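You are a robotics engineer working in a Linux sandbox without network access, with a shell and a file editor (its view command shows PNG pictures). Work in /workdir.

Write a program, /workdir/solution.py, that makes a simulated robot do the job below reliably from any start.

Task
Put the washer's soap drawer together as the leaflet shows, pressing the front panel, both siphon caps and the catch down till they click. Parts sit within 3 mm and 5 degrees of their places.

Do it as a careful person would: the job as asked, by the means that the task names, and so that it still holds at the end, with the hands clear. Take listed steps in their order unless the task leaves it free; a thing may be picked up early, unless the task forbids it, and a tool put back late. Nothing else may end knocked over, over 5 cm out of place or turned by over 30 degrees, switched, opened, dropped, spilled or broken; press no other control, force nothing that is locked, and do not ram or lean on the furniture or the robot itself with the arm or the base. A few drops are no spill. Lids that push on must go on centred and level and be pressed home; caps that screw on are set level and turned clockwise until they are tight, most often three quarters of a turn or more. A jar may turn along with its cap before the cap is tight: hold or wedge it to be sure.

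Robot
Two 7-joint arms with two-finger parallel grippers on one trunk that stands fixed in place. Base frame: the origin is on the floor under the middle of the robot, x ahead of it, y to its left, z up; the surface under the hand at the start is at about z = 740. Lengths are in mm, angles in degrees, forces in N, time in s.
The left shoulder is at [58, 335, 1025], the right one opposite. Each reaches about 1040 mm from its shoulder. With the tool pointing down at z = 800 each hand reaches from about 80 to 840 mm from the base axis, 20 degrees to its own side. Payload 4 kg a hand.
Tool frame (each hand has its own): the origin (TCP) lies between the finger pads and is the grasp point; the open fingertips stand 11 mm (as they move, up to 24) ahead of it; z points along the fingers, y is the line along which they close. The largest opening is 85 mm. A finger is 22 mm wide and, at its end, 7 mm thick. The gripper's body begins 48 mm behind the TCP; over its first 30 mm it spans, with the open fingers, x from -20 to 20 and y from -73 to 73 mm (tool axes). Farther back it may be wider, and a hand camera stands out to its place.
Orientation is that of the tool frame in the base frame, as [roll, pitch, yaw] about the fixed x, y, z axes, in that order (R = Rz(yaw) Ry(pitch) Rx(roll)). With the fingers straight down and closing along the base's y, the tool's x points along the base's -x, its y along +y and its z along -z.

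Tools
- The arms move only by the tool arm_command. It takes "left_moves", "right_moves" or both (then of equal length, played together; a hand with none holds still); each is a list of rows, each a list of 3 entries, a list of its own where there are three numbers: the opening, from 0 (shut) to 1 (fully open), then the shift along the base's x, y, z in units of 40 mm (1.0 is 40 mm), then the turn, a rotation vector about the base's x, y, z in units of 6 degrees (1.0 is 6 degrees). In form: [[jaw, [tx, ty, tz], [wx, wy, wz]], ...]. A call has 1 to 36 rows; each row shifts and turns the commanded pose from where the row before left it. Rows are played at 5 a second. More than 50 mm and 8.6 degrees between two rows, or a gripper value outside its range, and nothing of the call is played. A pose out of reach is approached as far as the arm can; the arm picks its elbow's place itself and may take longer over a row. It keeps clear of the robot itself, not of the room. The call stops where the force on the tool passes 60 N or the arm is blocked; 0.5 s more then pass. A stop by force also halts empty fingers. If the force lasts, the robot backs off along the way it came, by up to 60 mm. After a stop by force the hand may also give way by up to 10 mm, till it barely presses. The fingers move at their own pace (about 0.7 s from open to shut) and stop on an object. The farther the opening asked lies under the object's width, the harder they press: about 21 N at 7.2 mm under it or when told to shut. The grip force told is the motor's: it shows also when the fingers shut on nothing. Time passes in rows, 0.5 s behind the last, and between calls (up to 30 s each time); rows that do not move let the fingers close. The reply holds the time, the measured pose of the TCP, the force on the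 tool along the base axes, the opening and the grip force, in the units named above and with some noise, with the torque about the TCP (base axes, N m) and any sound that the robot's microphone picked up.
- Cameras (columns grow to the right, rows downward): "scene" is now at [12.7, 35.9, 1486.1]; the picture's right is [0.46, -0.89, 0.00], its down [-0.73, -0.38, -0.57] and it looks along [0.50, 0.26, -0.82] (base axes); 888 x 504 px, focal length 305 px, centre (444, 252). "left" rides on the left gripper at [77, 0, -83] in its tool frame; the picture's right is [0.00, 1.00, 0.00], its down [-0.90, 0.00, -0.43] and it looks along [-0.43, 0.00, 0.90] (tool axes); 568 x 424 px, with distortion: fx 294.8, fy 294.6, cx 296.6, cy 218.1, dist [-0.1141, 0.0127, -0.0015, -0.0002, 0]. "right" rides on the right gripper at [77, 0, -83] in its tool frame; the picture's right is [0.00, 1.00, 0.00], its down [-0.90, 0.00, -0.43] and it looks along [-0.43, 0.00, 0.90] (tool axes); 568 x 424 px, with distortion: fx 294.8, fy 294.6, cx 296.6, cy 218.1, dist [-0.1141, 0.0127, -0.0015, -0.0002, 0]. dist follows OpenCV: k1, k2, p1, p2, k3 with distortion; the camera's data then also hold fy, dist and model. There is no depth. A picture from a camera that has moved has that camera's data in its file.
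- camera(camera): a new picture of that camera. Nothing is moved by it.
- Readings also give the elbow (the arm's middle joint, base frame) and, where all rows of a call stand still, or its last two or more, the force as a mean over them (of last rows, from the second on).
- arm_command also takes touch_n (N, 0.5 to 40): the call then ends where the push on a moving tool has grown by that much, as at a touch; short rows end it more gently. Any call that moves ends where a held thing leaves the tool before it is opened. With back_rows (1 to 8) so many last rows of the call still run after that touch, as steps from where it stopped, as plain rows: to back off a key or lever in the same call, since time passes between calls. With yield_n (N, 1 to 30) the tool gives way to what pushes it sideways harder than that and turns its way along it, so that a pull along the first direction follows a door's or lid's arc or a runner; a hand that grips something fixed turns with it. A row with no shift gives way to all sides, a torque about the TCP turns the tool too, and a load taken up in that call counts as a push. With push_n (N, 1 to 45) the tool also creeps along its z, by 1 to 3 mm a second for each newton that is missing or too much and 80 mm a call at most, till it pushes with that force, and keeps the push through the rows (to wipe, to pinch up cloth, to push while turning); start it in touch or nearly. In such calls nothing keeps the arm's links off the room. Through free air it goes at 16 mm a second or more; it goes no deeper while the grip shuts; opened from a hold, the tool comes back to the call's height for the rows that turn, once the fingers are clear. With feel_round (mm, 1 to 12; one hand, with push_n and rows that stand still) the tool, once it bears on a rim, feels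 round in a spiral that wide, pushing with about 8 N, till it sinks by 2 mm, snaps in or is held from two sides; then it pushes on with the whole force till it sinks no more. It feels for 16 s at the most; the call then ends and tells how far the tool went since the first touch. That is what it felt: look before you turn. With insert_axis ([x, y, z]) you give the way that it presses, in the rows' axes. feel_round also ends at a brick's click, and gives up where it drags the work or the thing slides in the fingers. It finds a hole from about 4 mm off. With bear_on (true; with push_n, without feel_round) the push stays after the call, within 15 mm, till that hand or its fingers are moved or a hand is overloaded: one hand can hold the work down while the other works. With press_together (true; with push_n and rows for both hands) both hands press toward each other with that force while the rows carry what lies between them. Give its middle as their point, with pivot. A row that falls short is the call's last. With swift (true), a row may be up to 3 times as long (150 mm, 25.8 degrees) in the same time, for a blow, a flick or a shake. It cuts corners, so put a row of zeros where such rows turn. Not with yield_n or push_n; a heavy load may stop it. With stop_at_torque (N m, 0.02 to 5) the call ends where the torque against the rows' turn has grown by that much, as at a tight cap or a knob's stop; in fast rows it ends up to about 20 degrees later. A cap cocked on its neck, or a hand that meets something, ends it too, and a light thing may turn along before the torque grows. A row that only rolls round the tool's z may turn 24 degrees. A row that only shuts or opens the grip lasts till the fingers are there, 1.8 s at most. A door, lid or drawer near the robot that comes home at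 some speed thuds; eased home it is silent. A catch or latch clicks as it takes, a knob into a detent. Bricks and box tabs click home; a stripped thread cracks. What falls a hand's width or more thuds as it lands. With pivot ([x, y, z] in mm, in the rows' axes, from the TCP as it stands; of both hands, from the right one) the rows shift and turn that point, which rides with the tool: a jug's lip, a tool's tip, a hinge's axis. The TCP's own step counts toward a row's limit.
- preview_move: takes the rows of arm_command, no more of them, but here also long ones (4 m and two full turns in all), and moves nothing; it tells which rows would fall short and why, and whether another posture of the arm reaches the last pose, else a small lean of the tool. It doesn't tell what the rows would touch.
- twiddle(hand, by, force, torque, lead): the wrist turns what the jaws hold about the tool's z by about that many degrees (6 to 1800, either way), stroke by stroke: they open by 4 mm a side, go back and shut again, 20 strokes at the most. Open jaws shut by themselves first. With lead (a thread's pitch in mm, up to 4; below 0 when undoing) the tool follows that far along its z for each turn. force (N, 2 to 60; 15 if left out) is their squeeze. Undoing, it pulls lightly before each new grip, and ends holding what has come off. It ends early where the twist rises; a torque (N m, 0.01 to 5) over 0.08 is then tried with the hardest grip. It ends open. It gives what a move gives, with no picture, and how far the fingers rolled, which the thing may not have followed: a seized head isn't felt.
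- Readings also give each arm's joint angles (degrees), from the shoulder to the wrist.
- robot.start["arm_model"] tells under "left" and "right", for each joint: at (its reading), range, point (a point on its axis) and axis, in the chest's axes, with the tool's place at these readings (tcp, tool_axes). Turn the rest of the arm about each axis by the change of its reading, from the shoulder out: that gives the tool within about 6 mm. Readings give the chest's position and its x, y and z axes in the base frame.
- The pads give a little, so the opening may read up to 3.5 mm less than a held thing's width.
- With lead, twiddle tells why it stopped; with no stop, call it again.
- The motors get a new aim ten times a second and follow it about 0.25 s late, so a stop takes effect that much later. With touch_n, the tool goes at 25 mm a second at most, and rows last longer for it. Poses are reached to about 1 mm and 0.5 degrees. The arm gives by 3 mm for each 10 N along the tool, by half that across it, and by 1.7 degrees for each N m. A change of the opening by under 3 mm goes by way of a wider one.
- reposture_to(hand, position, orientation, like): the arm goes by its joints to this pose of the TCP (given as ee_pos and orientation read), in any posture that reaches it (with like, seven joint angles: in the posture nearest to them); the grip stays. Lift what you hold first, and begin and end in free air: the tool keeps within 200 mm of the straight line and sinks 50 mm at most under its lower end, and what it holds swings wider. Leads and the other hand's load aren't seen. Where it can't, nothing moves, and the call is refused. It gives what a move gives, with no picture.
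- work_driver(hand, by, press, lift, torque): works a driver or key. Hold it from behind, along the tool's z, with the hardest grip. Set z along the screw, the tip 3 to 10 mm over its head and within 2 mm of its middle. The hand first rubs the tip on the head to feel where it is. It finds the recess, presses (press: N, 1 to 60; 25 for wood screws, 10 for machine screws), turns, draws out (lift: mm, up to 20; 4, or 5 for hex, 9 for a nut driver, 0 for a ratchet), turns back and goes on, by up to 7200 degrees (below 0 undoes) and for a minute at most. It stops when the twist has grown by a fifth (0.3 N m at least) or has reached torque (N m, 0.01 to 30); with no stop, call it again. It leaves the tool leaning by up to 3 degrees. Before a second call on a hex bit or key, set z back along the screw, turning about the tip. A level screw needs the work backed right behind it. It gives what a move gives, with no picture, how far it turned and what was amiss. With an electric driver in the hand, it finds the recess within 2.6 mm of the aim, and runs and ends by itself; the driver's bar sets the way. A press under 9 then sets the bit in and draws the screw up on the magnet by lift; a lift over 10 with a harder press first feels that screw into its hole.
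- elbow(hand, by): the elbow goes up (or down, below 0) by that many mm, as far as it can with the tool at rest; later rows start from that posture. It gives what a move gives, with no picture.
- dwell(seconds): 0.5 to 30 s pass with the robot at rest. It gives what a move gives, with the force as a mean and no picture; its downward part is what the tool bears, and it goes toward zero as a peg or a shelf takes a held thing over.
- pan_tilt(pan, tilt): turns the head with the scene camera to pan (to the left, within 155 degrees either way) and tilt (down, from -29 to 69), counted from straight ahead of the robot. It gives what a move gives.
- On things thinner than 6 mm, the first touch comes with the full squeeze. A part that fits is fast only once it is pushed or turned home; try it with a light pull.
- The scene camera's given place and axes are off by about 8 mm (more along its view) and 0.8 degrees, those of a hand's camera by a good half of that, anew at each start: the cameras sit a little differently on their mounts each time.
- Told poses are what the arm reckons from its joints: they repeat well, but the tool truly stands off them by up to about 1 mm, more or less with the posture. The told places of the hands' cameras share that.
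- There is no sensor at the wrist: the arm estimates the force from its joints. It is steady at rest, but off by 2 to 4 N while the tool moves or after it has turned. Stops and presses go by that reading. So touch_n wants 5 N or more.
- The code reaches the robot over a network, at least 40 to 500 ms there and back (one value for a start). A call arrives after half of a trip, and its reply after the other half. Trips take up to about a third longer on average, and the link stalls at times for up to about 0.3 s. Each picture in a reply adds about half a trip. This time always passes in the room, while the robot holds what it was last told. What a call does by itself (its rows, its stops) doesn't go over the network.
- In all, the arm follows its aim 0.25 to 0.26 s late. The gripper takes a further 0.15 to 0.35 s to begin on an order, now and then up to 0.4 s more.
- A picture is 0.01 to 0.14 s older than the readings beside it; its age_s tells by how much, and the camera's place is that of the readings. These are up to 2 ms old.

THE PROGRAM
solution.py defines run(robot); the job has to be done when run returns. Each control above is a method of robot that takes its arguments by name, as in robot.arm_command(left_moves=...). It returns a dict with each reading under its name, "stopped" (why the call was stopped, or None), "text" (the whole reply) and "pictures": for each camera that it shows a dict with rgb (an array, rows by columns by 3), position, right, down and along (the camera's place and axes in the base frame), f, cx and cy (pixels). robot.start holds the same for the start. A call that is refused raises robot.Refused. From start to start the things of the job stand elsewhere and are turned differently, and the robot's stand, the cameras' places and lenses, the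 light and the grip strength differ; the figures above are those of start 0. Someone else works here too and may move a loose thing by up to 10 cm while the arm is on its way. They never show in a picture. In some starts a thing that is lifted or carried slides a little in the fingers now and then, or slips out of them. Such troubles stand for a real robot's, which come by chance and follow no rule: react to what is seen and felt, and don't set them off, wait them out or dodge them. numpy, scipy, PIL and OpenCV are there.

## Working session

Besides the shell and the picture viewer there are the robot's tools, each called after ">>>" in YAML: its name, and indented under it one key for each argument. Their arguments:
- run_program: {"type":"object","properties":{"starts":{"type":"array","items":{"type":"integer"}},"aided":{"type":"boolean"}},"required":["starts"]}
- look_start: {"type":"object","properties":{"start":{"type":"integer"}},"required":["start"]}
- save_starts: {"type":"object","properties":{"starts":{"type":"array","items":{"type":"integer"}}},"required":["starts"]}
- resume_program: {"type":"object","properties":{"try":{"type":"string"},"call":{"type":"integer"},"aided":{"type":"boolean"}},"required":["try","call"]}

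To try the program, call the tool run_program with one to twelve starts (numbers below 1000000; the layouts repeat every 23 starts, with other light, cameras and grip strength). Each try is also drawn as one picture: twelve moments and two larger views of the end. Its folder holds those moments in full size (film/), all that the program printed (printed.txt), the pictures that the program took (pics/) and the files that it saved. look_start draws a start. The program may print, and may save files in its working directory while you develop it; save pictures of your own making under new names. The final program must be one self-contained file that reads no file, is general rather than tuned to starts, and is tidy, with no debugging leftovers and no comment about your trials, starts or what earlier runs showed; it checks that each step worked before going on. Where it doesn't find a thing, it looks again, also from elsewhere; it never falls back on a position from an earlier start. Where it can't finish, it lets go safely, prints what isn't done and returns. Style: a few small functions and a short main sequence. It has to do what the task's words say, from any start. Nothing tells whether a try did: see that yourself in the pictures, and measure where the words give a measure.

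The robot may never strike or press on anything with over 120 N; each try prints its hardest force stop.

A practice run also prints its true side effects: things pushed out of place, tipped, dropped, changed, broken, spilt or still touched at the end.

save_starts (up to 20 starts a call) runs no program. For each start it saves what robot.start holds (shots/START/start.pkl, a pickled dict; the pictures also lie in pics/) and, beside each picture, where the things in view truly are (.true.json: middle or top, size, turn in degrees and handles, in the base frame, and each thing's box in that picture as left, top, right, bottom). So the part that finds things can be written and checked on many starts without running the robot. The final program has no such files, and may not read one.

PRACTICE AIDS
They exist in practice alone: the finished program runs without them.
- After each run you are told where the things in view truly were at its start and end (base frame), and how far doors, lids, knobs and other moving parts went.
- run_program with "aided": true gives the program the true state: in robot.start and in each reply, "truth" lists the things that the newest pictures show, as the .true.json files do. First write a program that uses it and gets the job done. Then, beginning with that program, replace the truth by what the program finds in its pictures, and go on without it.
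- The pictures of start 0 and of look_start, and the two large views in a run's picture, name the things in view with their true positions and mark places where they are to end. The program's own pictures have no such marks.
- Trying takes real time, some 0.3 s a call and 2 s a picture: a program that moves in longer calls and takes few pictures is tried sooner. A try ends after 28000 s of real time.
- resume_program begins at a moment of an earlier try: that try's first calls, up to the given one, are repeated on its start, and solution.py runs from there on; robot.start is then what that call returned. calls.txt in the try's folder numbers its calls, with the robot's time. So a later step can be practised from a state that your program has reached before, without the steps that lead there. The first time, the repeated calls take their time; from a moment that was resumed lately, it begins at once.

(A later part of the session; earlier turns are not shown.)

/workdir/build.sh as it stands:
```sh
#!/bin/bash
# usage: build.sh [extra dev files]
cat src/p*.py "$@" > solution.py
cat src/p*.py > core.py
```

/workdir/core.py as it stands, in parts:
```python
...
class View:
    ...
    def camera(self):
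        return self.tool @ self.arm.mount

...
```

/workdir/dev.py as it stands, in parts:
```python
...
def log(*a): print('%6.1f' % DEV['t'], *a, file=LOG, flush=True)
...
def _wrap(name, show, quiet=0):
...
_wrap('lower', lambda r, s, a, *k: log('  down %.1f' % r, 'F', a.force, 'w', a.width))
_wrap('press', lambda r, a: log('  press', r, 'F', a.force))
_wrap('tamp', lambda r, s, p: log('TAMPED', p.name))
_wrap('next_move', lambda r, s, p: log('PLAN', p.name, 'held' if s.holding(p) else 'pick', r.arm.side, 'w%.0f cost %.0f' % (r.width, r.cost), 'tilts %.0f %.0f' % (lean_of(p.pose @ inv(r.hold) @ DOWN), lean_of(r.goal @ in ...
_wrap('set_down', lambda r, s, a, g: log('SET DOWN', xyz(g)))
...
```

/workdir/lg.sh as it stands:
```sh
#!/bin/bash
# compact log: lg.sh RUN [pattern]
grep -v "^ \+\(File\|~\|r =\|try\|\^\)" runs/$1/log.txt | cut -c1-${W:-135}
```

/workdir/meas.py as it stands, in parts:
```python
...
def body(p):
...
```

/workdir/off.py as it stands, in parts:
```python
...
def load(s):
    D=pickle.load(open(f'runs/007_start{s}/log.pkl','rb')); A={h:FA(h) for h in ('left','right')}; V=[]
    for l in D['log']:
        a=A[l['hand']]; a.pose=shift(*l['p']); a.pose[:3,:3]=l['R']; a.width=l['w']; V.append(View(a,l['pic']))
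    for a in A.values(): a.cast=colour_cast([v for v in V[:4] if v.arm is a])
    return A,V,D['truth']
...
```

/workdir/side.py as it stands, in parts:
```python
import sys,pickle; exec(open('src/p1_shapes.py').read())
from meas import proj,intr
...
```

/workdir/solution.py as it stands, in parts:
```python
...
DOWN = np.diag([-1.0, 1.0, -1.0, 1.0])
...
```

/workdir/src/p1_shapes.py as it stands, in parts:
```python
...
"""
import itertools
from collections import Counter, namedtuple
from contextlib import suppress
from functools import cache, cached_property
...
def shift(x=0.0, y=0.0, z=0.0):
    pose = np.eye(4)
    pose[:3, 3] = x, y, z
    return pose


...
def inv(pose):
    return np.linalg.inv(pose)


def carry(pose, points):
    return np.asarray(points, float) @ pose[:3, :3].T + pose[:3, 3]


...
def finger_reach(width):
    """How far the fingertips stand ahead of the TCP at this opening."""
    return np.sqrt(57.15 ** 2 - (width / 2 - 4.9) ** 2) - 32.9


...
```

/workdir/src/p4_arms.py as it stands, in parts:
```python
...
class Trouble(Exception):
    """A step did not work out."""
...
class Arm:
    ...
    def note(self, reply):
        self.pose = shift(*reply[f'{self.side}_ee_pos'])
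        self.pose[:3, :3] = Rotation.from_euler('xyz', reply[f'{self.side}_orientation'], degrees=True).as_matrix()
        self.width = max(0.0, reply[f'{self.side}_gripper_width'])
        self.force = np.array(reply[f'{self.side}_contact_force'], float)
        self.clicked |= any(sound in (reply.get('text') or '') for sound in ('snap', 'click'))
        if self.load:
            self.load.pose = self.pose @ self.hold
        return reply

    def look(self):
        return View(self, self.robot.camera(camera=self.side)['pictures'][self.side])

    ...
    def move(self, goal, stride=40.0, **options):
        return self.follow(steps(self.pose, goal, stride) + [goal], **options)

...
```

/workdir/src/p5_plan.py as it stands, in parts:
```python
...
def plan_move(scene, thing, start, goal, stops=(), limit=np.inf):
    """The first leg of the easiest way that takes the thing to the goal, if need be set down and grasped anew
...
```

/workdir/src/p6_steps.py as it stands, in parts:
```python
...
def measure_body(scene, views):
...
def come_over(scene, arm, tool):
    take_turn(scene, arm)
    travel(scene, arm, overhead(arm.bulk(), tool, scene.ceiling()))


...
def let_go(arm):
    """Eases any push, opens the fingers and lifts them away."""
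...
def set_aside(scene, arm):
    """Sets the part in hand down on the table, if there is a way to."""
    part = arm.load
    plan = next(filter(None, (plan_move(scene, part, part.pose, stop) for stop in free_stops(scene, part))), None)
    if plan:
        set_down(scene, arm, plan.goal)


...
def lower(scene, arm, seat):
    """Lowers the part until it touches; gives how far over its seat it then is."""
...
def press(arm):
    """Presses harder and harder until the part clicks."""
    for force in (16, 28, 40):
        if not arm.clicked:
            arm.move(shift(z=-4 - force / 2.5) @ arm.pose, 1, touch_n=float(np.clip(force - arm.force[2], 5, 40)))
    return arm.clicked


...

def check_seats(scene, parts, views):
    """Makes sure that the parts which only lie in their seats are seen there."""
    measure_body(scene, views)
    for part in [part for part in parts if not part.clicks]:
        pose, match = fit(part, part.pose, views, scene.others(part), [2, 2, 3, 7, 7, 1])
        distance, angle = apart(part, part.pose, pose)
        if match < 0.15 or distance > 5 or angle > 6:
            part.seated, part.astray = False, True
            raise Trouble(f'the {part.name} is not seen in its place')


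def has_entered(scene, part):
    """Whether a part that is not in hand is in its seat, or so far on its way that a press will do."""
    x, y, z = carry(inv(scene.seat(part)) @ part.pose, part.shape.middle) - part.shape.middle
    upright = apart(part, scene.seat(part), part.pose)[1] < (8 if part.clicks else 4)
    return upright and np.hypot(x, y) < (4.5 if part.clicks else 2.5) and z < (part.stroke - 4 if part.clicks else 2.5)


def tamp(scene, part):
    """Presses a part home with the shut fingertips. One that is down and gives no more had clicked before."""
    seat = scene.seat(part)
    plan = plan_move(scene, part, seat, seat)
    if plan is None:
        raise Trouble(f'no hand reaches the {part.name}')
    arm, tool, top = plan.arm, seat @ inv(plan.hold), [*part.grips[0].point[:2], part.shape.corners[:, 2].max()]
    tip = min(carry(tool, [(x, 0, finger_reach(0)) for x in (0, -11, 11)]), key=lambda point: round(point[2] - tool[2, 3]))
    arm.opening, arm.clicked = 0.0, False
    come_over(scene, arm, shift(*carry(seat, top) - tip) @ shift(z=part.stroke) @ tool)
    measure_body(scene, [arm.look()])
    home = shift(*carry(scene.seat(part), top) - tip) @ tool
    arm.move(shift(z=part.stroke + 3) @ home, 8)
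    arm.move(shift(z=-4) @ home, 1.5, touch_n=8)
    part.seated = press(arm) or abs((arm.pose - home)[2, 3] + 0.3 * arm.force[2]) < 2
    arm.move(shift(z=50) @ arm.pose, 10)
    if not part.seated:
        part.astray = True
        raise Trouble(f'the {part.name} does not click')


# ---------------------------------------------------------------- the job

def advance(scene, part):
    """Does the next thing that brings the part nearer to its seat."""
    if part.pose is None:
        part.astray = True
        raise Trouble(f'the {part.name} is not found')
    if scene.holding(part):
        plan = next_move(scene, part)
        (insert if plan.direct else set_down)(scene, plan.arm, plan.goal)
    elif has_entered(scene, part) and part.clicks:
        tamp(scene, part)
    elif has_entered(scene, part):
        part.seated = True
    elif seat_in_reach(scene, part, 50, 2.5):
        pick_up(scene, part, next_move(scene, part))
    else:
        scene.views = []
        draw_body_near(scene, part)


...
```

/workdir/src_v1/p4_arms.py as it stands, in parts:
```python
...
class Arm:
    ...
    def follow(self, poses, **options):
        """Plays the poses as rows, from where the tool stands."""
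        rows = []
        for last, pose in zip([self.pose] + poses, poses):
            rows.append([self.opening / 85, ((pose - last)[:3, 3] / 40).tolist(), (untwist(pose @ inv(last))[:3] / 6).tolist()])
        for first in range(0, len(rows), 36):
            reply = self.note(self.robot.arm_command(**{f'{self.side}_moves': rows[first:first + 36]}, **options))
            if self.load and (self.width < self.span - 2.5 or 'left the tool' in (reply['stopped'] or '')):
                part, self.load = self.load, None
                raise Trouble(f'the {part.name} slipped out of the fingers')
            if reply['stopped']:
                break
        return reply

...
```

```bash
cd /workdir && grep -n "nudge" src_v1/*.py; grep -n "front panel" -A3 src_v1/p2*.py; grep -n "def lower" -A16 src_v1/p6*.py; for r in runs/016_* runs/017_* runs/018_*; do echo "$r: $(grep -m1 -n 'down' $r/log.txt | cut -c1-120) | $(grep -m1 ' press' $r/log.txt | cut -c1-100)"; done
```

```text
src_v1/p2_things.py:17:    it keeps to one side of its play, by the nudge along y, where that makes room for a finger."""
src_v1/p2_things.py:19:    def __init__(self, name, colour, shape, seat, stroke, clicks=False, nudge=0.0, **more):
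src_v1/p2_things.py:21:        self.seat, self.stroke, self.clicks, self.nudge, self.seated = shift(*seat), stroke, clicks, nudge, False
src_v1/p2_things.py:32:        Part('front panel', 'white', panel_shape(), (0, -104.7, 0.8), 56, clicks=True, nudge=3.2, turns=(0,),
src_v1/p6_steps.py:261:        arm.move(home @ arm.hold @ shift(0, part.nudge, -4) @ inv(arm.hold), 1.5, touch_n=8)
32:        Part('front panel', 'white', panel_shape(), (0, -104.7, 0.8), 56, clicks=True, nudge=3.2, turns=(0,),
33-             grips=[((0,), 20.6, (-9, -2.6, 49)), ((180,), 20.6, (9, -2.6, 49))]),
34-        Part('yellow siphon cap', 'yellow', seat=(55, 50, 8), **cap),
35-        Part('blue siphon cap', 'blue', seat=(0, -38, 8), **cap),
253:def lower(scene, arm, seat):
254-    """Lowers the part until it touches; gives how far over its seat it then is."""
255-    part = arm.load
256-    for height in (8, 5, 3):
257-        arm.move(shift(z=part.stroke + height) @ line_up(scene, arm, seat), 8)
258-    home = line_up(scene, arm, seat)
259-    note('above', arm, home)
260-    if not arm.move(shift(z=part.stroke - 5) @ home, 1, touch_n=7)['stopped']:
261-        arm.move(home @ arm.hold @ shift(0, part.nudge, -4) @ inv(arm.hold), 1.5, touch_n=8)
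262-    note('down', arm, home)
263-    DEV['home'] = home
264-    return (arm.pose - home)[2, 3]
265-
266-
267-def press(arm):
268-    """Presses harder and harder until the part clicks."""
269-    for force in (16, 28, 40):
runs/016_start46: 35:  95.6    down [ 0.1  0.1 -0.  -0.1  2.9 -4. ] F [-0.6  0.2  0.6] w 20.8 |   98.5    press 16 [ 0.1  0.2 -0.   0.   2.9 -3.9] F [-0.3  0.9  0.9] w 20.8
runs/016_start47: 94: 159.7    down [ 0.   0.3 -0.   1.2  3.2 -5.4] F [0.8 1.1 1.7] w 20.8 |  162.9    press 16 [ 0.   0.2 -0.   1.4  3.2 -5. ] F [-2.9  0.1 11.4] w 20.8
runs/016_start50: 35: 105.4    down [ 0.1  0.1 -0.1 -0.5 -3.5 -1.6] F [ 0.1  0.4 -1.8] w 20.7 |  108.7    press 16 [ 0.   0.  -0.1 -0.5 -3.4 -1.5] F [-0.9  0.   1.1] w 20.7
runs/016_start51: 35:  91.6    down [-0.   0.2  0.1 -0.5 -3.9 -3.3] F [1.1 0.  0.1] w 20.7 |   94.6    press 16 [-0.1  0.2  0.1 -0.5 -3.7 -2.8] F [-0.9  0.1  2. ] w 20.7
runs/016_start52: 35:  90.8    down [ 0.   0.1  0.  -0.7 -3.2 -4.6] F [0.1 0.5 0.3] w 20.7 |   93.8    press 16 [-0.1 -0.   0.  -0.6 -3.3 -4.2] F [-2.2  1.6 13.4] w 20.7
runs/016_start53: 35: 110.7    down [-0.   0.1  0.  -0.8 -3.4 -5.4] F [0.5 0.8 0.7] w 20.8 |  113.7    press 16 [ 0.1  0.1 -0.1 -0.4 -5.2 -1. ] F [ 2.4 -1.6  5.1] w 20.8
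runs/017_start54:  | 
runs/017_start55: 35: 101.7    down [-0.   0.2 -0.   0.4 -3.7 -1.4] F [-3.3  2.2  7.6] w 20.8 |  144.9    press 16 [-0.2  0.  -0.   0.4  0.2 -0.2] F [-4.2 -1.9 11.4] w 20.8
runs/017_start56: 35:  95.6    down [-0.1 -0.1  0.3 -1.5  2.6 -0.3] F [-1.4 -0.3  7.1] w 20.8 |  137.0    press 16 [-0.3  0.1  0.1  0.7  0.1 -0.5] F [0.1 0.3 0.3] w 20.4
runs/017_start57: 35:  90.6    down [-0.2  0.1 -0.  -0.7  3.2 -4.1] F [ 0.5  0.3 -1.1] w 20.7 |   93.7    press 16 [-0.3  0.1  0.1  0.4  3.5 -1.3] F [-2.8  2.4 13.7] w 20.7
runs/017_start58: 102: 149.7    down [-0.3  0.1  0.2  0.9  3.   0.9] F [-2.1  1.2  4.8] w 20.9 |  193.2    press 16 [ 0.1  0.   0.2  0.7 -0.6 -0.1] F [-0.1  0.2  0.1] w 20.3
runs/017_start59: 35:  94.7    down [-0.2 -0.   0.1  0.2 -3.4  0.5] F [-1.3  1.   7.3] w 20.8 |  140.8    press 16 [-0.2  0.5  0.3  0.3 -0.8  0.6] F [ 1.1 -0.4  0. ] w 20.8
runs/017_start61: 45: 118.3    down [-0.4  0.4 -0.   0.2 -2.5 -1.4] F [ 0.9 -0.5  2.2] w 20.8 |  156.0    press 16 [-0.2  0.3  0.   1.   0.7 -0.3] F [-3.8 -3.  13.1] w 20.8
runs/017_start62: 35:  91.2    down [-0.1 -0.1 -0.   0.3  3.5 -4.7] F [ 0.6  0.2 -1.2] w 20.8 |   94.3    press 16 [-0.2 -0.1 -0.   0.3  3.2 -4.6] F [-3.5  2.4 12. ] w 20.8
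runs/018_start71: 42: 108.6   down 3.0 F [1.8 1.3 0.7] w 20.9 |  108.6   press True F [1.8 1.3 0.7]
runs/018_start72: 41:  93.3   down 1.8 F [1.6 0.1 0.8] w 20.9 |   93.3   press True F [1.6 0.1 0.8]
runs/018_start76: 41: 104.6   down 4.9 F [-0.9 -1.1 -0.3] w 20.8 |  107.6   press True F [-1.9  0.9 12.3]
runs/018_start77: 74: 199.0   down 0.6 F [1.3 1.2 6.1] w 20.8 |  201.6   press True F [-0.6  0.   1. ]
```

```bash
cd /workdir && grep -n "extra = " runs/017_start55/solution.py; cat > e5.py <<'EOF'

def run(robot):
    def truth(tag):
        r=robot.camera(camera='left'); T=r.get('truth'); T={t['name']:t for t in T} if isinstance(T,list) else T
        print(tag,[(T[n]['centre'],T[n]['yaw'],T[n]['tilt'],T[n]['foot_top_z']) for n in ('soap drawer body','drawer front panel') if n in T])
    def go(j,d,n=1,**o):
        r=robot.arm_command(left_moves=[[j/85,[k/40/n for k in d],[0,0,0]]]*n+[[j/85,[0,0,0],[0,0,0]]]*2,**o)
        print(j,d,r['left_ee_pos'],r['left_gripper_width'],r['left_contact_force'],[l for l in r['text'].split('\n') if 'heard' in l],(r['stopped'] or '')[:20])
    MODE
EOF
sed 's/    MODE/    go(35,(0,0,0)); go(0,(0,0,0)); go(0,(0,0,0)); truth("re"); [go(0,(0,0,2),2) for _ in range(4)]; truth("up"); [go(0,(0,0,-2),2) for _ in range(6)]; truth("dn"); go(0,(0,0,4)); go(35,(0,0,0)); truth("open"); go(0,(0,0,0)); go(0,(0,0,0));  [go(0,(0,0,3),2) for _ in range(3)]; truth("up")/' e5.py | cat src/p1*.py - > solution.py
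```

```text
1119:    extra = [l for l in tx.split('\n') if re.search('sound|heard|click|thud|short|reach', l, re.I)]
```

>>> resume_program:
  try: "018_start72"
  call: 45
  aided: true

```text
start 72: the program ran to its end; ended at 123 s after 25 calls; force stops 0; side effects: cajetin body is still touched; cajetin panel is still touched; picture: runs/020_start72/film.png
truly, at the start (base frame, mm): soap drawer body middle [627.0, 33.0, 771.0], turned 96.0 degrees; blue grille middle [517.0, 193.0, 753.0], turned -83.0 degrees; yellow grille middle [445.0, -37.0, 753.0], turned 68.0 degrees; tablet sieve middle [524.0, -289.0, 762.0], turned -106.0 degrees; liquid gate middle [627.0, -221.0, 781.0], turned -102.0 degrees; powder comb middle [667.0, -229.0, 781.0], turned -102.0 degrees; blue siphon cap middle [719.0, 247.0, 758.0], turned -70.0 degrees; yellow siphon cap middle [582.0, -114.0, 758.0], turned 155.0 degrees; release catch middle [404.0, 280.0, 751.0], turned -103.0 degrees; drawer front panel middle [542.0, 368.0, 773.0], turned 27.0 degrees; small pine holder middle [647.0, -225.0, 753.0], turned -12.0 degrees
truly, at the end (base frame, mm): soap drawer body middle [624.0, 33.0, 775.0], turned 96.0 degrees; blue grille middle [517.0, 193.0, 753.0], turned -83.0 degrees; yellow grille middle [445.0, -37.0, 753.0], turned 68.0 degrees; tablet sieve middle [524.0, -289.0, 762.0], turned -106.0 degrees; liquid gate middle [627.0, -221.0, 781.0], turned -102.0 degrees; powder comb middle [667.0, -229.0, 781.0], turned -102.0 degrees; blue siphon cap middle [719.0, 247.0, 758.0], turned -70.0 degrees; yellow siphon cap middle [582.0, -114.0, 758.0], turned 155.0 degrees; release catch middle [404.0, 280.0, 751.0], turned -103.0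 degrees; drawer front panel middle [729.0, 44.0, 782.0], turned 96.0 degrees; leaflet middle [875.0, 102.0, 873.0], turned -87.0 degrees; small pine holder middle [647.0, -225.0, 753.0], turned -12.0 degrees
35 (0, 0, 0) [728.5, 56.9, 816.1] 35.3 [1.0, 0.2, 0.6] ['heard: pop'] 
0 (0, 0, 0) [728.5, 56.9, 816.2] 20.9 [1.5, 0.0, 0.2] ['heard: snap'] 
0 (0, 0, 0) [728.5, 56.9, 816.2] 20.9 [1.5, 0.3, 0.2] [] 
re [([623.0, 32.0, 771.0], 96.0, 0, [740.0, 802.0]), ([728.0, 44.0, 774.0], 96.0, 0, [741.0, 807.0])]
0 (0, 0, 2) [727.8, 57.5, 816.6] 20.9 [0.4, 0.3, -3.6] [] 
0 (0, 0, 2) [728.7, 57.3, 819.1] 20.9 [0.6, -0.5, -4.7] [] 
0 (0, 0, 2) [728.4, 56.9, 820.7] 20.9 [-0.6, -0.4, -4.2] [] 
0 (0, 0, 2) [728.8, 57.1, 823.2] 21.1 [-0.2, 0.3, -4.5] [] 
up [([625.0, 32.0, 774.0], 96.0, 2, [740.0, 809.0]), ([729.0, 44.0, 781.0], 96.0, 2, [747.0, 814.0])]
0 (0, 0, -2) [727.6, 57.0, 821.0] 21.1 [1.2, 0.6, -2.8] [] 
0 (0, 0, -2) [727.8, 57.3, 819.5] 21.1 [1.4, 0.1, -2.5] [] 
0 (0, 0, -2) [727.7, 57.1, 817.6] 20.9 [1.1, 1.1, -1.8] [] 
0 (0, 0, -2) [727.3, 57.4, 816.5] 20.9 [1.4, -0.5, 0.7] [] 
0 (0, 0, -2) [727.8, 57.0, 816.5] 20.9 [-1.8, -0.1, 4.3] [] 
0 (0, 0, -2) [727.8, 57.0, 816.5] 20.9 [-1.2, 0.4, 6.1] [] 
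dn [([623.0, 32.0, 771.0], 96.0, 0, [740.0, 802.0]), ([727.0, 44.0, 774.0], 96.0, 0, [741.0, 807.0])]
0 (0, 0, 4) [727.7, 57.1, 816.5] 20.9 [1.6, -0.1, 1.3] [] 
35 (0, 0, 0) [727.8, 57.2, 816.6] 35.3 [1.6, 0.3, 0.6] [] 
open [([622.0, 33.0, 771.0], 96.0, 0, [740.0, 802.0]), ([727.0, 44.0, 774.0], 96.0, 0, [741.0, 807.0])]
0 (0, 0, 0) [727.7, 57.1, 816.6] 20.9 [1.2, 0.5, 0.8] [] 
0 (0, 0, 0) [727.7, 57.1, 816.6] 20.9 [0.5, 0.7, 0.5] [] 
0 (0, 0, 3) [727.6, 57.0, 817.0] 20.9 [0.0, 0.9, -1.9] [] 
0 (0, 0, 3) [728.2, 57.1, 821.2] 20.9 [-0.1, -0.4, -4.4] [] 
0 (0, 0, 3) [728.2, 56.6, 825.5] 21.1 [0.8, -1.0, -4.2] [] 
up [([624.0, 33.0, 775.0], 96.0, 2, [740.0, 810.0]), ([728.0, 44.0, 782.0], 96.0, 2, [748.0, 816.0])]
```

```bash
cd /workdir && W=170 ./lg.sh 018_start72 | grep -n "yellow siphon" | head -8; W=170 ./lg.sh 018_start77 | sed -n 1,45p | grep -v "find [a-z]* [a-z]* \(cap\)"; W=170 ./lg.sh 018_start76 | sed -n '/PLAN powder comb pick/,/PLAN liquid gate pick/p' | grep -v joints
```

```text
14:  53.6 find yellow siphon cap [ 581.  -113.6  740.2 -165.7    0. ] 0.86 (0.05, 0.2) [0, 1, 2, 3] cpu 1
45:  96.5 PLAN yellow siphon cap pick right w21 cost 4 tilts 0 0 seat cpu 0
46: 108.4    fit yellow siphon cap v [18] [-0. -0.  0. -0. -0.  0.] 0.00
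47: 108.4 TROUBLE in pick_up the yellow siphon cap is not where it was
59: 125.6 find yellow siphon cap [ 540.8 -164.7  740.3    2.8    0. ] 0.84 (0.05, 0.2) [19, 20, 21, 22] cpu 0
61: 125.6 PLAN yellow siphon cap pick right w21 cost 4 tilts 0 0 seat cpu 0
62: 140.0    fit yellow siphon cap v [23] [ 0.   0.   0.   1.   0.3 -0. ] 0.95
63: 144.5    fit yellow siphon cap v [24] [ 0.   0.   0.   0.1 -0.1 -0.1] 0.53
   0.0    joints left [131.0, -36.2, 91.7, 80.9, 36.6, 96.3, 145.7]
  18.8 find body [708.1 100.4 739.2  92.2   0.4] edge 386.0
  18.8 leaflet [872.7  93.7 740.  -79.    0. ]
  44.8 cal right True [-0.  -0.1 -0.3  4.4  5.5 -1.4] [706.7 103.4 740.   92.3   0. ]
  44.8 leaflet [873.3 102.3 740.  -78.8   0. ]
  66.2 cal left True [-0.3  0.1 -0.1  3.9 -2.6 -2.1] [706.3 104.7 740.   92.3   0. ]
  66.2 leaflet [875.3 102.6 740.  -78.8   0. ]
  66.2 find front panel [551.6 389.3 740.2 153.2   0.1] 0.78 (0.05, 0.2) [0, 1, 2, 3] cpu 1
  66.2 find blue grille [ 509.1  137.7  740.  -160.     0. ] 0.88 (0.05, 0.2) [0, 1, 2, 3] cpu 1
  66.2 find tablet sieve [ 797.3 -184.   739.3  141.1    0. ] 0.71 (0.05, 0.2) [0, 1, 2, 3] cpu 2
  66.2 find yellow grille [494.  -93.3 739.2  69.7   0. ] 0.74 (0.05, 0.2) [0, 1, 2, 3] cpu 1
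  66.2 find liquid gate [617.2 -78.1 745.6  84.7   0. ] 0.81 (1.5, 0.2) [0, 1, 2, 3] cpu 1
  66.2 find powder comb [657.2 -82.4 745.2 -95.    0. ] 0.59 (1.5, 0.2) [0, 1, 2, 3] cpu 2
  66.2 find release catch [531.4 277.6 740.1 100.4   0. ] 0.77 (0.05, 0.2) [0, 1, 2, 3] cpu 0
  80.8    fit drawer body v [10] [ 0.   0.   4.2  3.5 -5.3  0. ] 0.08
  80.8 TROUBLE in draw_body_near the drawer body is not where it was
  97.8    fit drawer body v [12] [ 0.3  0.1 -0.   1.3 -0.7 -0.3] 0.92
  97.8    fit drawer body v [12] [ 0.4  0.1 -0.   1.4 -0.7 -0.5] 0.68
  97.8    fit drawer body v [12] [ 0.  -0.  -1.1 -1.1 -6.2  1.3] 0.10
  97.8 find body [725.2 145.5 739.7  90.    0.4] edge 389.0
  97.8 leaflet [876.2 101.  740.  -78.7   0. ]
  97.8 find front panel [552.1 389.2 740.3 153.3   0.1] 0.80 (0.05, 0.2) [11, 12, 13, 14] cpu 1
  97.8 find blue grille [ 509.2  137.7  740.  -160.2    0. ] 0.86 (0.05, 0.2) [11, 12, 13, 14] cpu 1
  97.8 find tablet sieve [ 797.  -184.   739.4  -38.9    0. ] 0.73 (0.05, 0.2) [11, 12, 13, 14] cpu 2
  97.8 find yellow grille [493.9 -93.2 739.2  69.6   0. ] 0.77 (0.05, 0.2) [11, 12, 13, 14] cpu 1
  97.8 find liquid gate [617.2 -78.1 745.7  84.4   0. ] 0.81 (1.5, 0.2) [11, 12, 13, 14] cpu 1
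  97.8 find powder comb [657.3 -82.  745.2  84.9   0. ] 0.60 (1.5, 0.2) [11, 12, 13, 14] cpu 1
  97.8 find release catch [531.6 277.6 740.1 102.    0. ] 0.75 (0.05, 0.2) [11, 12, 13, 14] cpu 0
 118.6    fit drawer body v [15] [-0.   0.  -0.1 -0.2 -0.2 -0.3] 0.86
 122.4    fit drawer body v [16] [-0.   0.  -0.   0.4 -0.  -0. ] 0.88
 134.8 BODY SLID [664.1 145.4 739.5  39.9   0.3] cpu 1
 149.8    fit drawer body v [18] [ 0.5  0.   0.8  1.5 -0.5  0.3] 0.94
 149.8    fit drawer body v [18] [ 0.4  0.   0.8  1.4 -0.5  0.2] 0.68
 149.8    fit drawer body v [18] [ 0.5  0.  -0.1 -0.6  0.1  0.3] 0.94
 149.8 find body [663.4 145.8 740.3  39.8   0.5] edge 389.0
 149.8 leaflet [875.9  98.7 740.  -78.2   0. ]
 149.8 find front panel [552.3 389.1 740.3 153.2   0.1] 0.78 (0.05, 0.2) [17, 18, 19, 20] cpu 1
 149.8 find blue grille [509.1 137.6 740.2  19.8   0. ] 0.86 (0.05, 0.2) [17, 18, 19, 20] cpu 1
 149.8 find tablet sieve [ 797.  -184.1  739.4  -39.     0. ] 0.74 (0.05, 0.2) [17, 18, 19, 20] cpu 2
 149.8 find yellow grille [493.9 -93.1 739.4  69.7   0. ] 0.77 (0.05, 0.2) [17, 18, 19, 20] cpu 2
 149.8 find liquid gate [617.3 -77.8 745.5  84.2   0. ] 0.84 (1.5, 0.2) [17, 18, 19, 20] cpu 1
 262.7 PLAN powder comb pick right w4 cost 71 tilts 56 56 seat cpu 1
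 275.2    fit powder comb v [50] [-0.   0.1  0.7  0.   0.1  0. ] 1.00
 279.1    fit powder comb v [51] [ 0.   0.   0.   0.2  0.1 -0. ] 0.63
 282.6    fit powder comb v [52] [ 0.  0. -0. -0.  0. -0.] 0.00
 282.6    fit powder comb v [52] [ 0.  0. -0. -0.  0. -0.] 0.00
 282.6    fit powder comb v [52] [ 0.  0. -0. -0.  0. -0.] 0.00
 282.6   held 4.0 [ 0.3 -0.2 -0.2 -0.4 -0.1 -0.8]
 282.6 PLAN powder comb held right w0 cost 34 tilts 56 56 seat cpu 0
 291.9    fit powder comb v [53] [-0. -0.  0.  0.  0. -0.] 0.00
 291.9    fit powder comb v [53] [-0. -0.  0.  0.  0. -0.] 0.00
 291.9    fit powder comb v [53] [-0. -0.  0.  0.  0. -0.] 0.00
 291.9    fit drawer body v [53] [-0.   0.   0.1 -0.1 -0.5 -0.2] 1.00
 293.9    fit powder comb v [54] [-0. -0.  0.  0.  0. -0.] 0.00
 293.9    fit powder comb v [54] [-0. -0.  0.  0.  0. -0.] 0.00
 293.9    fit powder comb v [54] [-0. -0.  0.  0.  0. -0.] 0.00
 293.9    fit drawer body v [54] [-0.   0.   0.  -0.1  0.4 -0.4] 0.98
 295.4    fit powder comb v [55] [ 0. -0. -0.  0.  0.  0.] 0.00
 295.4    fit powder comb v [55] [ 0. -0. -0.  0.  0.  0.] 0.00
 295.4    fit powder comb v [55] [ 0. -0. -0.  0.  0.  0.] 0.00
 295.4    fit drawer body v [55] [-0.   0.  -0.1 -0.5 -0.4 -0.3] 0.98
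 296.9    fit powder comb v [56] [-0.  0.  0. -0.  0. -0.] 0.00
 296.9    fit powder comb v [56] [-0.  0.  0. -0.  0. -0.] 0.00
 296.9    fit powder comb v [56] [-0.  0.  0. -0.  0. -0.] 0.00
 296.9    fit drawer body v [56] [-0.  -0.  -0.   0.2  0.2 -0.5] 0.97
 307.9   down -1.3 F [-1.7 -1.2  3.7] w 4.0
 311.7    fit drawer body v [57] [-0.   0.   0.   0.   0.1 -1. ] 0.97
 311.7    fit powder comb v [57] [-0.  -0.3  0.2  0.2 -0.7  0. ] 0.92
 311.7 PLAN liquid gate pick right w26 cost 30 tilts 24 24 seat cpu 0
```

```bash
cd /workdir && python3 - <<'EOF'
import re
def sub(f,a,b):
    s=open(f).read(); assert s.count(a)==1,(f,a,s.count(a)); open(f,'w').write(s.replace(a,b))
sub('src/p1_shapes.py','import itertools\n','import itertools\nimport re\n')
sub('src/p4_arms.py',"""        self.clicked |= any(sound in (reply.get('text') or '') for sound in ('snap', 'click'))
""","""        for sound in re.findall('snap|click|pop', (reply.get('text') or '').partition('heard')[2]):
            self.clicked = sound != 'pop'
""")
s=open('src/p6_steps.py').read()
a=s.index('def press(arm):'); b=s.index('def check_seats')
s=s[:a]+'''def press_home(scene, part, arm, seat):
    """Presses the part down with the shut fingertips, harder and harder until it has clicked and stays so.
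    One that is down and gives no more had clicked before."""
    tool, top = scene.body.pose @ seat @ inv(arm.hold), [0, 0, part.shape.corners[:, 2].max()]
    tip = min(carry(tool, [(x, 0, finger_reach(0)) for x in (0, -11, 11)]), key=lambda point: round(point[2] - tool[2, 3]))
    arm.opening = 0.0
    come_over(scene, arm, shift(*carry(scene.seat(part), top) - tip) @ shift(z=part.stroke) @ tool)
    measure_body(scene, [arm.look()])
    home = shift(*carry(scene.seat(part), top) - tip) @ tool
    arm.move(shift(z=part.stroke) @ home, 8)
    for force in (18, 28, 40):
        arm.move(shift(z=-force) @ home, 1.5, touch_n=force)
        height = (arm.pose - home)[2, 3] + 0.3 * arm.force[2]
        if arm.clicked and height < 2.5:
            break
    arm.move(shift(z=50) @ arm.pose, 10)
    if height > (2.5 if arm.clicked else 1.5):
        part.astray = True
        raise Trouble(f'the {part.name} does not click home')


def insert(scene, arm, goal):
    """Puts the part into its seat; where it catches on the way, it is lifted and tried a little aside."""
    part, seat = arm.load, inv(scene.body.pose) @ goal
    come_over(scene, arm, goal @ inv(arm.hold))
    for aside in ((0, 0), (0, 0), (0, 0.9), (0, -0.9), (0.9, 0), (-0.9, 0)):
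        arm.clicked = False
        height = lower(scene, arm, seat @ shift(*aside))
        if height < (part.stroke - 7 if part.clicks else 2.5):
            let_go(arm)
            if part.clicks:
                press_home(scene, part, arm, seat)
            part.seated = True
            return check_seats(scene, [part], [arm.look()])
        arm.move(shift(z=part.stroke + 8 - height) @ arm.pose, 5)
    set_aside(scene, arm)
    part.astray = True
    raise Trouble(f'the {part.name} does not go in')


'''+s[b:]
a=s.index('def tamp(scene'); b=s.index('# ---------------------------------------------------------------- the job')
s=s[:a]+'''def finish_entered(scene, part):
    if part.clicks:
        plan = plan_move(scene, part, scene.seat(part), scene.seat(part))
        if plan is None:
            raise Trouble(f'no hand reaches the {part.name}')
        plan.arm.hold, plan.arm.clicked = plan.hold, False
        press_home(scene, part, plan.arm, inv(scene.body.pose) @ plan.goal)
    part.seated = True


'''+s[b:]
s=s.replace('''    elif has_entered(scene, part) and part.clicks:
        tamp(scene, part)
    elif has_entered(scene, part):
        part.seated = True
''','''    elif has_entered(scene, part):
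        finish_entered(scene, part)
''')
open('src/p6_steps.py','w').write(s)
sub('dev.py',"""_wrap('press', lambda r, a: log('  press', r, 'F', a.force))
_wrap('tamp', lambda r, s, p: log('TAMPED', p.name))
""","""_wrap('press_home', lambda r, s, p, a, seat: log('  pressed', p.name, a.clicked))
_wrap('finish_entered', lambda r, s, p: log('FINISHED ENTERED', p.name))
_move = Arm.move
def _mv(self, goal, stride=40.0, **o):
    r = _move(self, goal, stride, **o)
    if stride == 1.5 and o.get('touch_n') in (18, 28, 40): log('  press', o['touch_n'], 'h %.1f' % ((self.pose - goal)[2, 3] - o['touch_n']), self.force, self.clicked, bool(r['stopped']))
    return r
Arm.move = _mv
""")
EOF
grep -n "def come_over" -A4 src/p6_steps.py; grep -n "def travel" -A10 src/p5_plan.py
```

```text
167:def come_over(scene, arm, tool):
168-    take_turn(scene, arm)
169-    travel(scene, arm, overhead(arm.bulk(), tool, scene.ceiling()))
170-
171-
43:def travel(scene, arm, goal):
44-    routes = (route(scene, arm, arm.bulk(), arm.pose, goal, scene.ceiling(), slack) for slack in (0, 4, 8))
45-    poses = next(filter(None, routes), None)
46-    if poses is None:
47-        raise Trouble(f'the {arm.side} hand finds no way')
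48-    stopped = arm.follow(poses)['stopped']
49-    if stopped:
50-        raise Trouble(stopped)
51-
52-
53-def strain(arm, tools, depths, ceiling, slack):
```

```bash
cd /workdir && sed -i 's/if arm.clicked and height < 2.5:/if arm.clicked and height < 4:/; s/if height > (2.5 if arm.clicked else 1.5):/if height > (4 if arm.clicked else 1.5):/' src/p6_steps.py && ./build.sh dev.py && python3 -c "import ast;ast.parse(open('solution.py').read())" && cat > sm.sh <<'EOF'
#!/bin/bash
# short summary of a run's logs
for r in runs/$1*; do echo "== $r"; grep -E "TROUBLE|SLIP|FALLEN|FINISHED|SET DOWN|BODY|Error|END|pop|thud|press [0-9]|PLAN.* pick .*tilts ([3-9][0-9]|[0-9]+ [3-9][0-9])|$2" $r/log.txt | cut -c1-${W:-140}; done
EOF
chmod +x sm.sh; sed -i 's/|\$2"/${2:+|$2}"/' sm.sh
```

```text
(no output)
```

>>> run_program:
  starts: [83,86,87,88,89]

```text
start 83: the program ran to its end; ended at 536 s after 255 calls; force stops 0; side effects: none; picture: runs/021_start83/film.png
truly, at the start (base frame, mm): soap drawer body middle [587.0, -27.0, 771.0], turned -178.0 degrees; blue grille middle [406.0, -1.0, 753.0], turned 58.0 degrees; yellow grille middle [551.0, -227.0, 753.0], turned -49.0 degrees; tablet sieve middle [517.0, -400.0, 762.0], turned 170.0 degrees; liquid gate middle [652.0, -317.0, 781.0], turned -116.0 degrees; powder comb middle [687.0, -335.0, 781.0], turned -116.0 degrees; blue siphon cap middle [597.0, 108.0, 758.0], turned -26.0 degrees; yellow siphon cap middle [643.0, -236.0, 758.0], turned 106.0 degrees; release catch middle [442.0, 115.0, 751.0], turned -107.0 degrees; drawer front panel middle [570.0, 258.0, 773.0], turned -161.0 degrees; small pine holder middle [670.0, -326.0, 753.0], turned -26.0 degrees; leaflet middle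 [852.0, -72.0, 873.0], turned -86.0 degrees
truly, at the end (base frame, mm): soap drawer body middle [588.0, -31.0, 771.0], turned -177.0 degrees; blue grille middle [586.0, 7.0, 801.0], turned 3.0 degrees; yellow grille middle [536.0, -84.0, 801.0], turned 3.0 degrees; tablet sieve middle [531.0, 15.0, 796.0], turned -177.0 degrees; powder comb middle [646.0, -92.0, 779.0], turned 3.0 degrees; blue siphon cap middle [586.0, 7.0, 766.0], turned 73.0 degrees; release catch middle [591.0, -93.0, 797.0], turned -177.0 degrees; drawer front panel middle [583.0, 74.0, 774.0], turned -177.0 degrees; small pine holder middle [669.0, -326.0, 753.0], turned -26.0 degrees

start 86: the program ran to its end; ended at 229 s after 116 calls; force stops 0; side effects: none; picture: runs/021_start86/film.png
truly, at the start (base frame, mm): soap drawer body middle [606.0, 32.0, 771.0], turned 174.0 degrees; blue grille middle [418.0, 67.0, 753.0], turned -137.0 degrees; yellow grille middle [420.0, -59.0, 753.0], turned -57.0 degrees; tablet sieve middle [577.0, -217.0, 762.0], turned -133.0 degrees; liquid gate middle [704.0, -287.0, 781.0], turned -94.0 degrees; powder comb middle [744.0, -289.0, 781.0], turned -94.0 degrees; blue siphon cap middle [704.0, 198.0, 758.0], turned -93.0 degrees; yellow siphon cap middle [650.0, -106.0, 758.0], turned -110.0 degrees; release catch middle [400.0, 194.0, 751.0], turned -125.0 degrees; drawer front panel middle [568.0, 283.0, 773.0], turned 9.0 degrees; small pine holder middle [724.0, -288.0, 753.0], turned -4.0 degrees; leaflet middle [847.0, 67.0, 873.0], turned -89.0 degrees
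truly, at the end (base frame, mm): soap drawer body middle [608.0, 30.0, 771.0], turned 174.0 degrees; blue grille middle [418.0, 67.0, 753.0], turned -137.0 degrees; yellow grille middle [420.0, -60.0, 753.0], turned -57.0 degrees; tablet sieve middle [577.0, -217.0, 762.0], turned -133.0 degrees; liquid gate middle [704.0, -287.0, 781.0], turned -94.0 degrees; powder comb middle [744.0, -289.0, 781.0], turned -94.0 degrees; blue siphon cap middle [612.0, 68.0, 766.0], turned -98.0 degrees; yellow siphon cap middle [548.0, -14.0, 766.0], turned 101.0 degrees; release catch middle [400.0, 194.0, 751.0], turned -125.0 degrees; drawer front panel middle [618.0, 135.0, 774.0], turned 174.0 degrees; small pine holder middle [724.0, -288.0, 753.0], turned -4.0 degrees; leaflet middle [847.0, 67.0, 873.0], turned -89.0 degrees
^^^^
  File "solution.py", line 769, in follow
    part, self.load, self.load.astray = self.load, None, True
                     ^^^^^^^^^^^^^^^^
AttributeError: 'NoneType' object has no attribute 'astray' and no __dict__ for setting new attributes

start 87: the program ran to its end; ended at 549 s after 273 calls; force stops 0; side effects: none; picture: runs/021_start87/film.png
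truly, at the start (base frame, mm): soap drawer body middle [690.0, 100.0, 771.0], turned 84.0 degrees; blue grille middle [477.0, 153.0, 753.0], turned -99.0 degrees; yellow grille middle [610.0, -77.0, 753.0], turned -161.0 degrees; tablet sieve middle [561.0, -305.0, 762.0], turned -107.0 degrees; liquid gate middle [651.0, -197.0, 781.0], turned -118.0 degrees; powder comb middle [686.0, -215.0, 781.0], turned -118.0 degrees; blue siphon cap middle [607.0, 258.0, 758.0], turned -120.0 degrees; yellow siphon cap middle [732.0, -47.0, 758.0], turned 128.0 degrees; release catch middle [536.0, 229.0, 751.0], turned 49.0 degrees; drawer front panel middle [685.0, 376.0, 773.0], turned -7.0 degrees; small pine holder middle [668.0, -206.0, 753.0], turned -28.0 degrees
truly, at the end (base frame, mm): soap drawer body middle [666.0, 117.0, 771.0], turned 109.0 degrees; blue grille middle [702.0, 129.0, 801.0], turned -71.0 degrees; yellow grille middle [601.0, 152.0, 801.0], turned -71.0 degrees; tablet sieve middle [695.0, 185.0, 796.0], turned -71.0 degrees; liquid gate middle [712.0, 74.0, 779.0], turned -71.0 degrees; powder comb middle [622.0, 44.0, 779.0], turned -71.0 degrees; blue siphon cap middle [702.0, 129.0, 766.0], turned 79.0 degrees; release catch middle [607.0, 97.0, 797.0], turned 109.0 degrees; drawer front panel middle [766.0, 150.0, 774.0], turned 109.0 degrees

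start 88: the program ran to its end; ended at 668 s after 347 calls; force stops 0; side effects: none; picture: runs/021_start88/film.png
truly, at the start (base frame, mm): soap drawer body middle [693.0, 129.0, 771.0], turned 171.0 degrees; blue grille middle [534.0, 246.0, 753.0], turned 10.0 degrees; yellow grille middle [491.0, 50.0, 753.0], turned -150.0 degrees; tablet sieve middle [596.0, -95.0, 762.0], turned -95.0 degrees; liquid gate middle [753.0, -143.0, 781.0], turned -117.0 degrees; powder comb middle [789.0, -161.0, 781.0], turned -117.0 degrees; blue siphon cap middle [690.0, 290.0, 758.0], turned -62.0 degrees; yellow siphon cap middle [722.0, -21.0, 758.0], turned -96.0 degrees; release catch middle [438.0, 263.0, 751.0], turned -31.0 degrees; drawer front panel middle [648.0, 427.0, 773.0], turned 4.0 degrees; small pine holder middle [771.0, -152.0, 753.0], turned -27.0 degrees
truly, at the end (base frame, mm): soap drawer body middle [685.0, 113.0, 771.0], turned 166.0 degrees; blue grille middle [694.0, 149.0, 801.0], turned 166.0 degrees; yellow grille middle [620.0, 78.0, 801.0], turned 166.0 degrees; tablet sieve middle [596.0, -95.0, 762.0], turned -95.0 degrees; liquid gate middle [753.0, -143.0, 781.0], turned -117.0 degrees; powder comb middle [449.0, -268.0, 760.0], turned -2.0 degrees; release catch middle [438.0, 263.0, 751.0], turned -31.0 degrees; drawer front panel middle [710.0, 215.0, 774.0], turned 166.0 degrees; small pine holder middle [771.0, -152.0, 753.0], turned -27.0 degrees
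Looking again: the blue grille is not where it was
Looking again: the powder comb does not go in
Looking again: the powder comb does not go in
^^^^
  File "solution.py", line 769, in follow
    part, self.load, self.load.astray = self.load, None, True
                     ^^^^^^^^^^^^^^^^
AttributeError: 'NoneType' object has no attribute 'astray' and no __dict__ for setting new attributes

start 89: the program ran to its end; ended at 456 s after 249 calls; force stops 0; side effects: none; picture: runs/021_start89/film.png
truly, at the start (base frame, mm): soap drawer body middle [653.0, 131.0, 771.0], turned -94.0 degrees; blue grille middle [474.0, 76.0, 753.0], turned 156.0 degrees; yellow grille middle [492.0, -128.0, 753.0], turned -121.0 degrees; tablet sieve middle [653.0, -40.0, 762.0], turned -8.0 degrees; liquid gate middle [601.0, -207.0, 781.0], turned -72.0 degrees; powder comb middle [639.0, -195.0, 781.0], turned -72.0 degrees; blue siphon cap middle [705.0, 260.0, 758.0], turned -92.0 degrees; yellow siphon cap middle [743.0, 5.0, 758.0], turned -7.0 degrees; release catch middle [447.0, 266.0, 751.0], turned -17.0 degrees; drawer front panel middle [614.0, 344.0, 773.0], turned -19.0 degrees; small pine holder middle [620.0, -201.0, 753.0], turned 18.0 degrees
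truly, at the end (base frame, mm): soap drawer body middle [656.0, 131.0, 771.0], turned -94.0 degrees; blue grille middle [618.0, 133.0, 801.0], turned 87.0 degrees; yellow grille middle [702.0, 73.0, 801.0], turned -94.0 degrees; tablet sieve middle [604.0, 80.0, 796.0], turned -94.0 degrees; liquid gate middle [630.0, 188.0, 779.0], turned -93.0 degrees; powder comb middle [724.0, 182.0, 779.0], turned -93.0 degrees; blue siphon cap middle [618.0, 134.0, 766.0], turned 144.0 degrees; yellow siphon cap middle [702.0, 73.0, 766.0], turned -133.0 degrees; release catch middle [718.0, 127.0, 797.0], turned 87.0 degrees; drawer front panel middle [551.0, 138.0, 774.0], turned -94.0 degrees
```

```bash
cd /workdir && python3 - <<'EOF'
def sub(f,a,b):
    s=open(f).read(); assert s.count(a)==1,(f,a,s.count(a)); open(f,'w').write(s.replace(a,b))
sub('src/p4_arms.py',"""                part, self.load, self.load.astray = self.load, None, True
""","""                part, self.load = self.load, None
                part.astray = True
""")
EOF
./sm.sh 021 | cut -c1-110; W=160 ./lg.sh 021_start88 | sed -n '/PLAN powder comb pick/,$p' | grep -v "joints\| fit" | head -70
```

```text
== runs/021_start83
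 126.4   press 18 h -0.3 [0.2 0.6 1.1] True True
 187.0   press 18 h -1.4 [-1.1  0.4  0.5] True True
 248.0   press 18 h -0.5 [-1.7  1.   2.5] True True
 510.4   press 18 h -0.5 [-0.7  0.6  1.1] True True
 535.3 END cpu 34
== runs/021_start86
 113.3   press 18 h 0.4 [0.5 0.9 0.3] True True
 163.8   press 18 h 0.4 [-1.3  0.6  1.5] True True
 209.7   press 18 h -0.1 [-2.2  0.3  0.4] True True
AttributeError: 'NoneType' object has no attribute 'astray' and no __dict__ for setting new attributes
 229.1 END cpu 24
== runs/021_start87
  99.3 BODY SLID [668.7 121.1 740.3 108.7   0.4] cpu 1
 186.0   press 18 h -1.2 [-0.3 -0.6 -0.7] True True
 237.1   press 18 h -1.3 [-0.9  1.2  0.1] True True
 289.6   press 18 h -1.8 [-1.6  1.8  1. ] True True
 527.0   press 18 h -1.0 [-0.5  1.7  0.1] True True
 549.0 END cpu 42
== runs/021_start88
 104.7 SET DOWN [580.  381.2 740.  -80.8   0. ]
 155.3   press 18 h -2.2 [-1.6  0.4  1.1] True True
 204.6   press 18 h -0.9 [-0.1  0.1  1.7] True True
 255.5   press 18 h -2.4 [-1.9 -0.6  3.5] True True
 293.7 TROUBLE in pick_up the blue grille is not where it was
 483.8 TROUBLE in insert the powder comb does not go in
 619.2 TROUBLE in insert the powder comb does not go in
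 667.5    > right stopped in row 10 (right hand): the held thing left the tool; the commanded pose is now the 
AttributeError: 'NoneType' object has no attribute 'astray' and no __dict__ for setting new attributes
 667.5 END cpu 71
== runs/021_start89
 118.6   press 18 h 0.5 [0.4 1.  0.1] True True
 172.9   press 18 h 0.5 [0.6 0.9 2.8] True True
 221.2   press 18 h 0.2 [ 0.  -1.1  1.2] True True
 434.0   press 18 h 0.9 [-1.6 -0.5 -0.8] True True
 455.8 END cpu 33
 356.1 PLAN powder comb pick right w26 cost 30 tilts 24 24 seat cpu 0
 374.6   held 26.1 [-0.1  0.5  0.1 -0.   0.1  0.4]
 374.6 PLAN powder comb held right w22 cost 16 tilts 25 24 seat cpu 0
 394.0    > right stopped in row 33 (right hand): TOUCH |  F [0.  1.1 0.4]
 394.0   down 6.7 F [0.  1.1 0.4] w 26.1
 411.4    > right stopped in row 32 (right hand): TOUCH |  F [0.8 0.1 0.7]
 411.4   down 6.5 F [0.8 0.1 0.7] w 26.1
 428.7    > right stopped in row 33 (right hand): TOUCH |  F [ 0.  -0.7  1. ]
 428.7   down 6.9 F [ 0.  -0.7  1. ] w 26.1
 446.0    > right stopped in row 31 (right hand): TOUCH |  F [-0.7  1.   2.9]
 446.0   down 6.2 F [-0.7  1.   2.9] w 26.1
 463.4    > right stopped in row 32 (right hand): TOUCH |  F [-0.3 -0.3  2.1]
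 463.4   down 6.1 F [-0.3 -0.3  2.1] w 26.1
 480.8    > right stopped in row 34 (right hand): TOUCH |  F [-1.4 -0.3 -1.4]
 480.8   down 6.4 F [-1.4 -0.3 -1.4] w 26.1
 483.8 TROUBLE in insert the powder comb does not go in
 502.8 find body [688.1 119.2 739.2 168.8   0.3] edge 386.0
 502.8 leaflet [869.5 191.3 740.  -78.    0. ]
 502.8 find tablet sieve [594.3 -94.2 739.9  84.9   0. ] 0.62 (0.05, 0.2) [91, 92, 93, 94] cpu 2
 502.8 find liquid gate [ 751.  -144.3  745.9   64.6    0. ] 0.57 (1.5, 0.2) [91, 92, 93, 94] cpu 1
 502.8 find release catch [436.  263.7 740.  149.    0. ] 0.89 (0.05, 0.2) [91, 92, 93, 94] cpu 0
 502.8 PLAN powder comb held right w22 cost 16 tilts 8 23 seat cpu 0
 530.2    > right stopped in row 32 (right hand): TOUCH |  F [-1.1  1.4  1.2]
 530.2   down 6.3 F [-1.1  1.4  1.2] w 26.1
 547.3    > right stopped in row 32 (right hand): TOUCH |  F [ 1.  -0.8  0.8]
 547.3   down 7.0 F [ 1.  -0.8  0.8] w 26.1
 564.3    > right stopped in row 33 (right hand): TOUCH |  F [-1.8 -0.5  0.6]
 564.3   down 6.2 F [-1.8 -0.5  0.6] w 26.1
 581.5    > right stopped in row 31 (right hand): TOUCH |  F [-0.2  1.2  2.2]
 581.5   down 6.2 F [-0.2  1.2  2.2] w 26.1
 598.9    > right stopped in row 33 (right hand): TOUCH |  F [ 1.3  2.1 -0.3]
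 598.9   down 6.2 F [ 1.3  2.1 -0.3] w 26.1
 616.2    > right stopped in row 33 (right hand): TOUCH |  F [0.2 0.4 0.6]
 616.2   down 6.0 F [0.2 0.4 0.6] w 26.1
 619.2 TROUBLE in insert the powder comb does not go in
 656.5 find body [682.8 113.  739.3 166.1   0.3] edge 386.0
 656.5 leaflet [866.4 195.6 740.  -79.2   0. ]
 656.5 find tablet sieve [594.3 -94.  739.7  84.6   0. ] 0.63 (0.05, 0.2) [119, 120, 121, 122, 123, 124, 125, 126] cpu 3
 656.5 find liquid gate [ 751.3 -143.3  746.1 -116.7    0. ] 0.62 (1.5, 0.2) [119, 120, 121, 122, 123, 124, 125, 126] cpu 2
 656.5 find release catch [436.  264.  740.3 149.4   0. ] 0.76 (0.05, 0.2) [119, 120, 121, 122, 123, 124, 125, 126] cpu 1
 656.5 PLAN powder comb held right w22 cost 15 tilts 0 24 seat cpu 0
 667.5    > right stopped in row 10 (right hand): the held thing left the tool; the commanded pose is now the measured one | heard: thud F [-0.2  0.4 -1.7]
 667.5 Traceback (most recent call last):
    assemble(scene)
    advance(scene, part)
    (insert if plan.direct else set_down)(scene, plan.arm, plan.goal)
    come_over(scene, arm, goal @ inv(arm.hold))
    travel(scene, arm, overhead(arm.bulk(), tool, scene.ceiling()))
    stopped = arm.follow(poses)['stopped']
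    part, self.load, self.load.astray = self.load, None, True
AttributeError: 'NoneType' object has no attribute 'astray' and no __dict__ for setting new attributes

 667.5 END cpu 71
```

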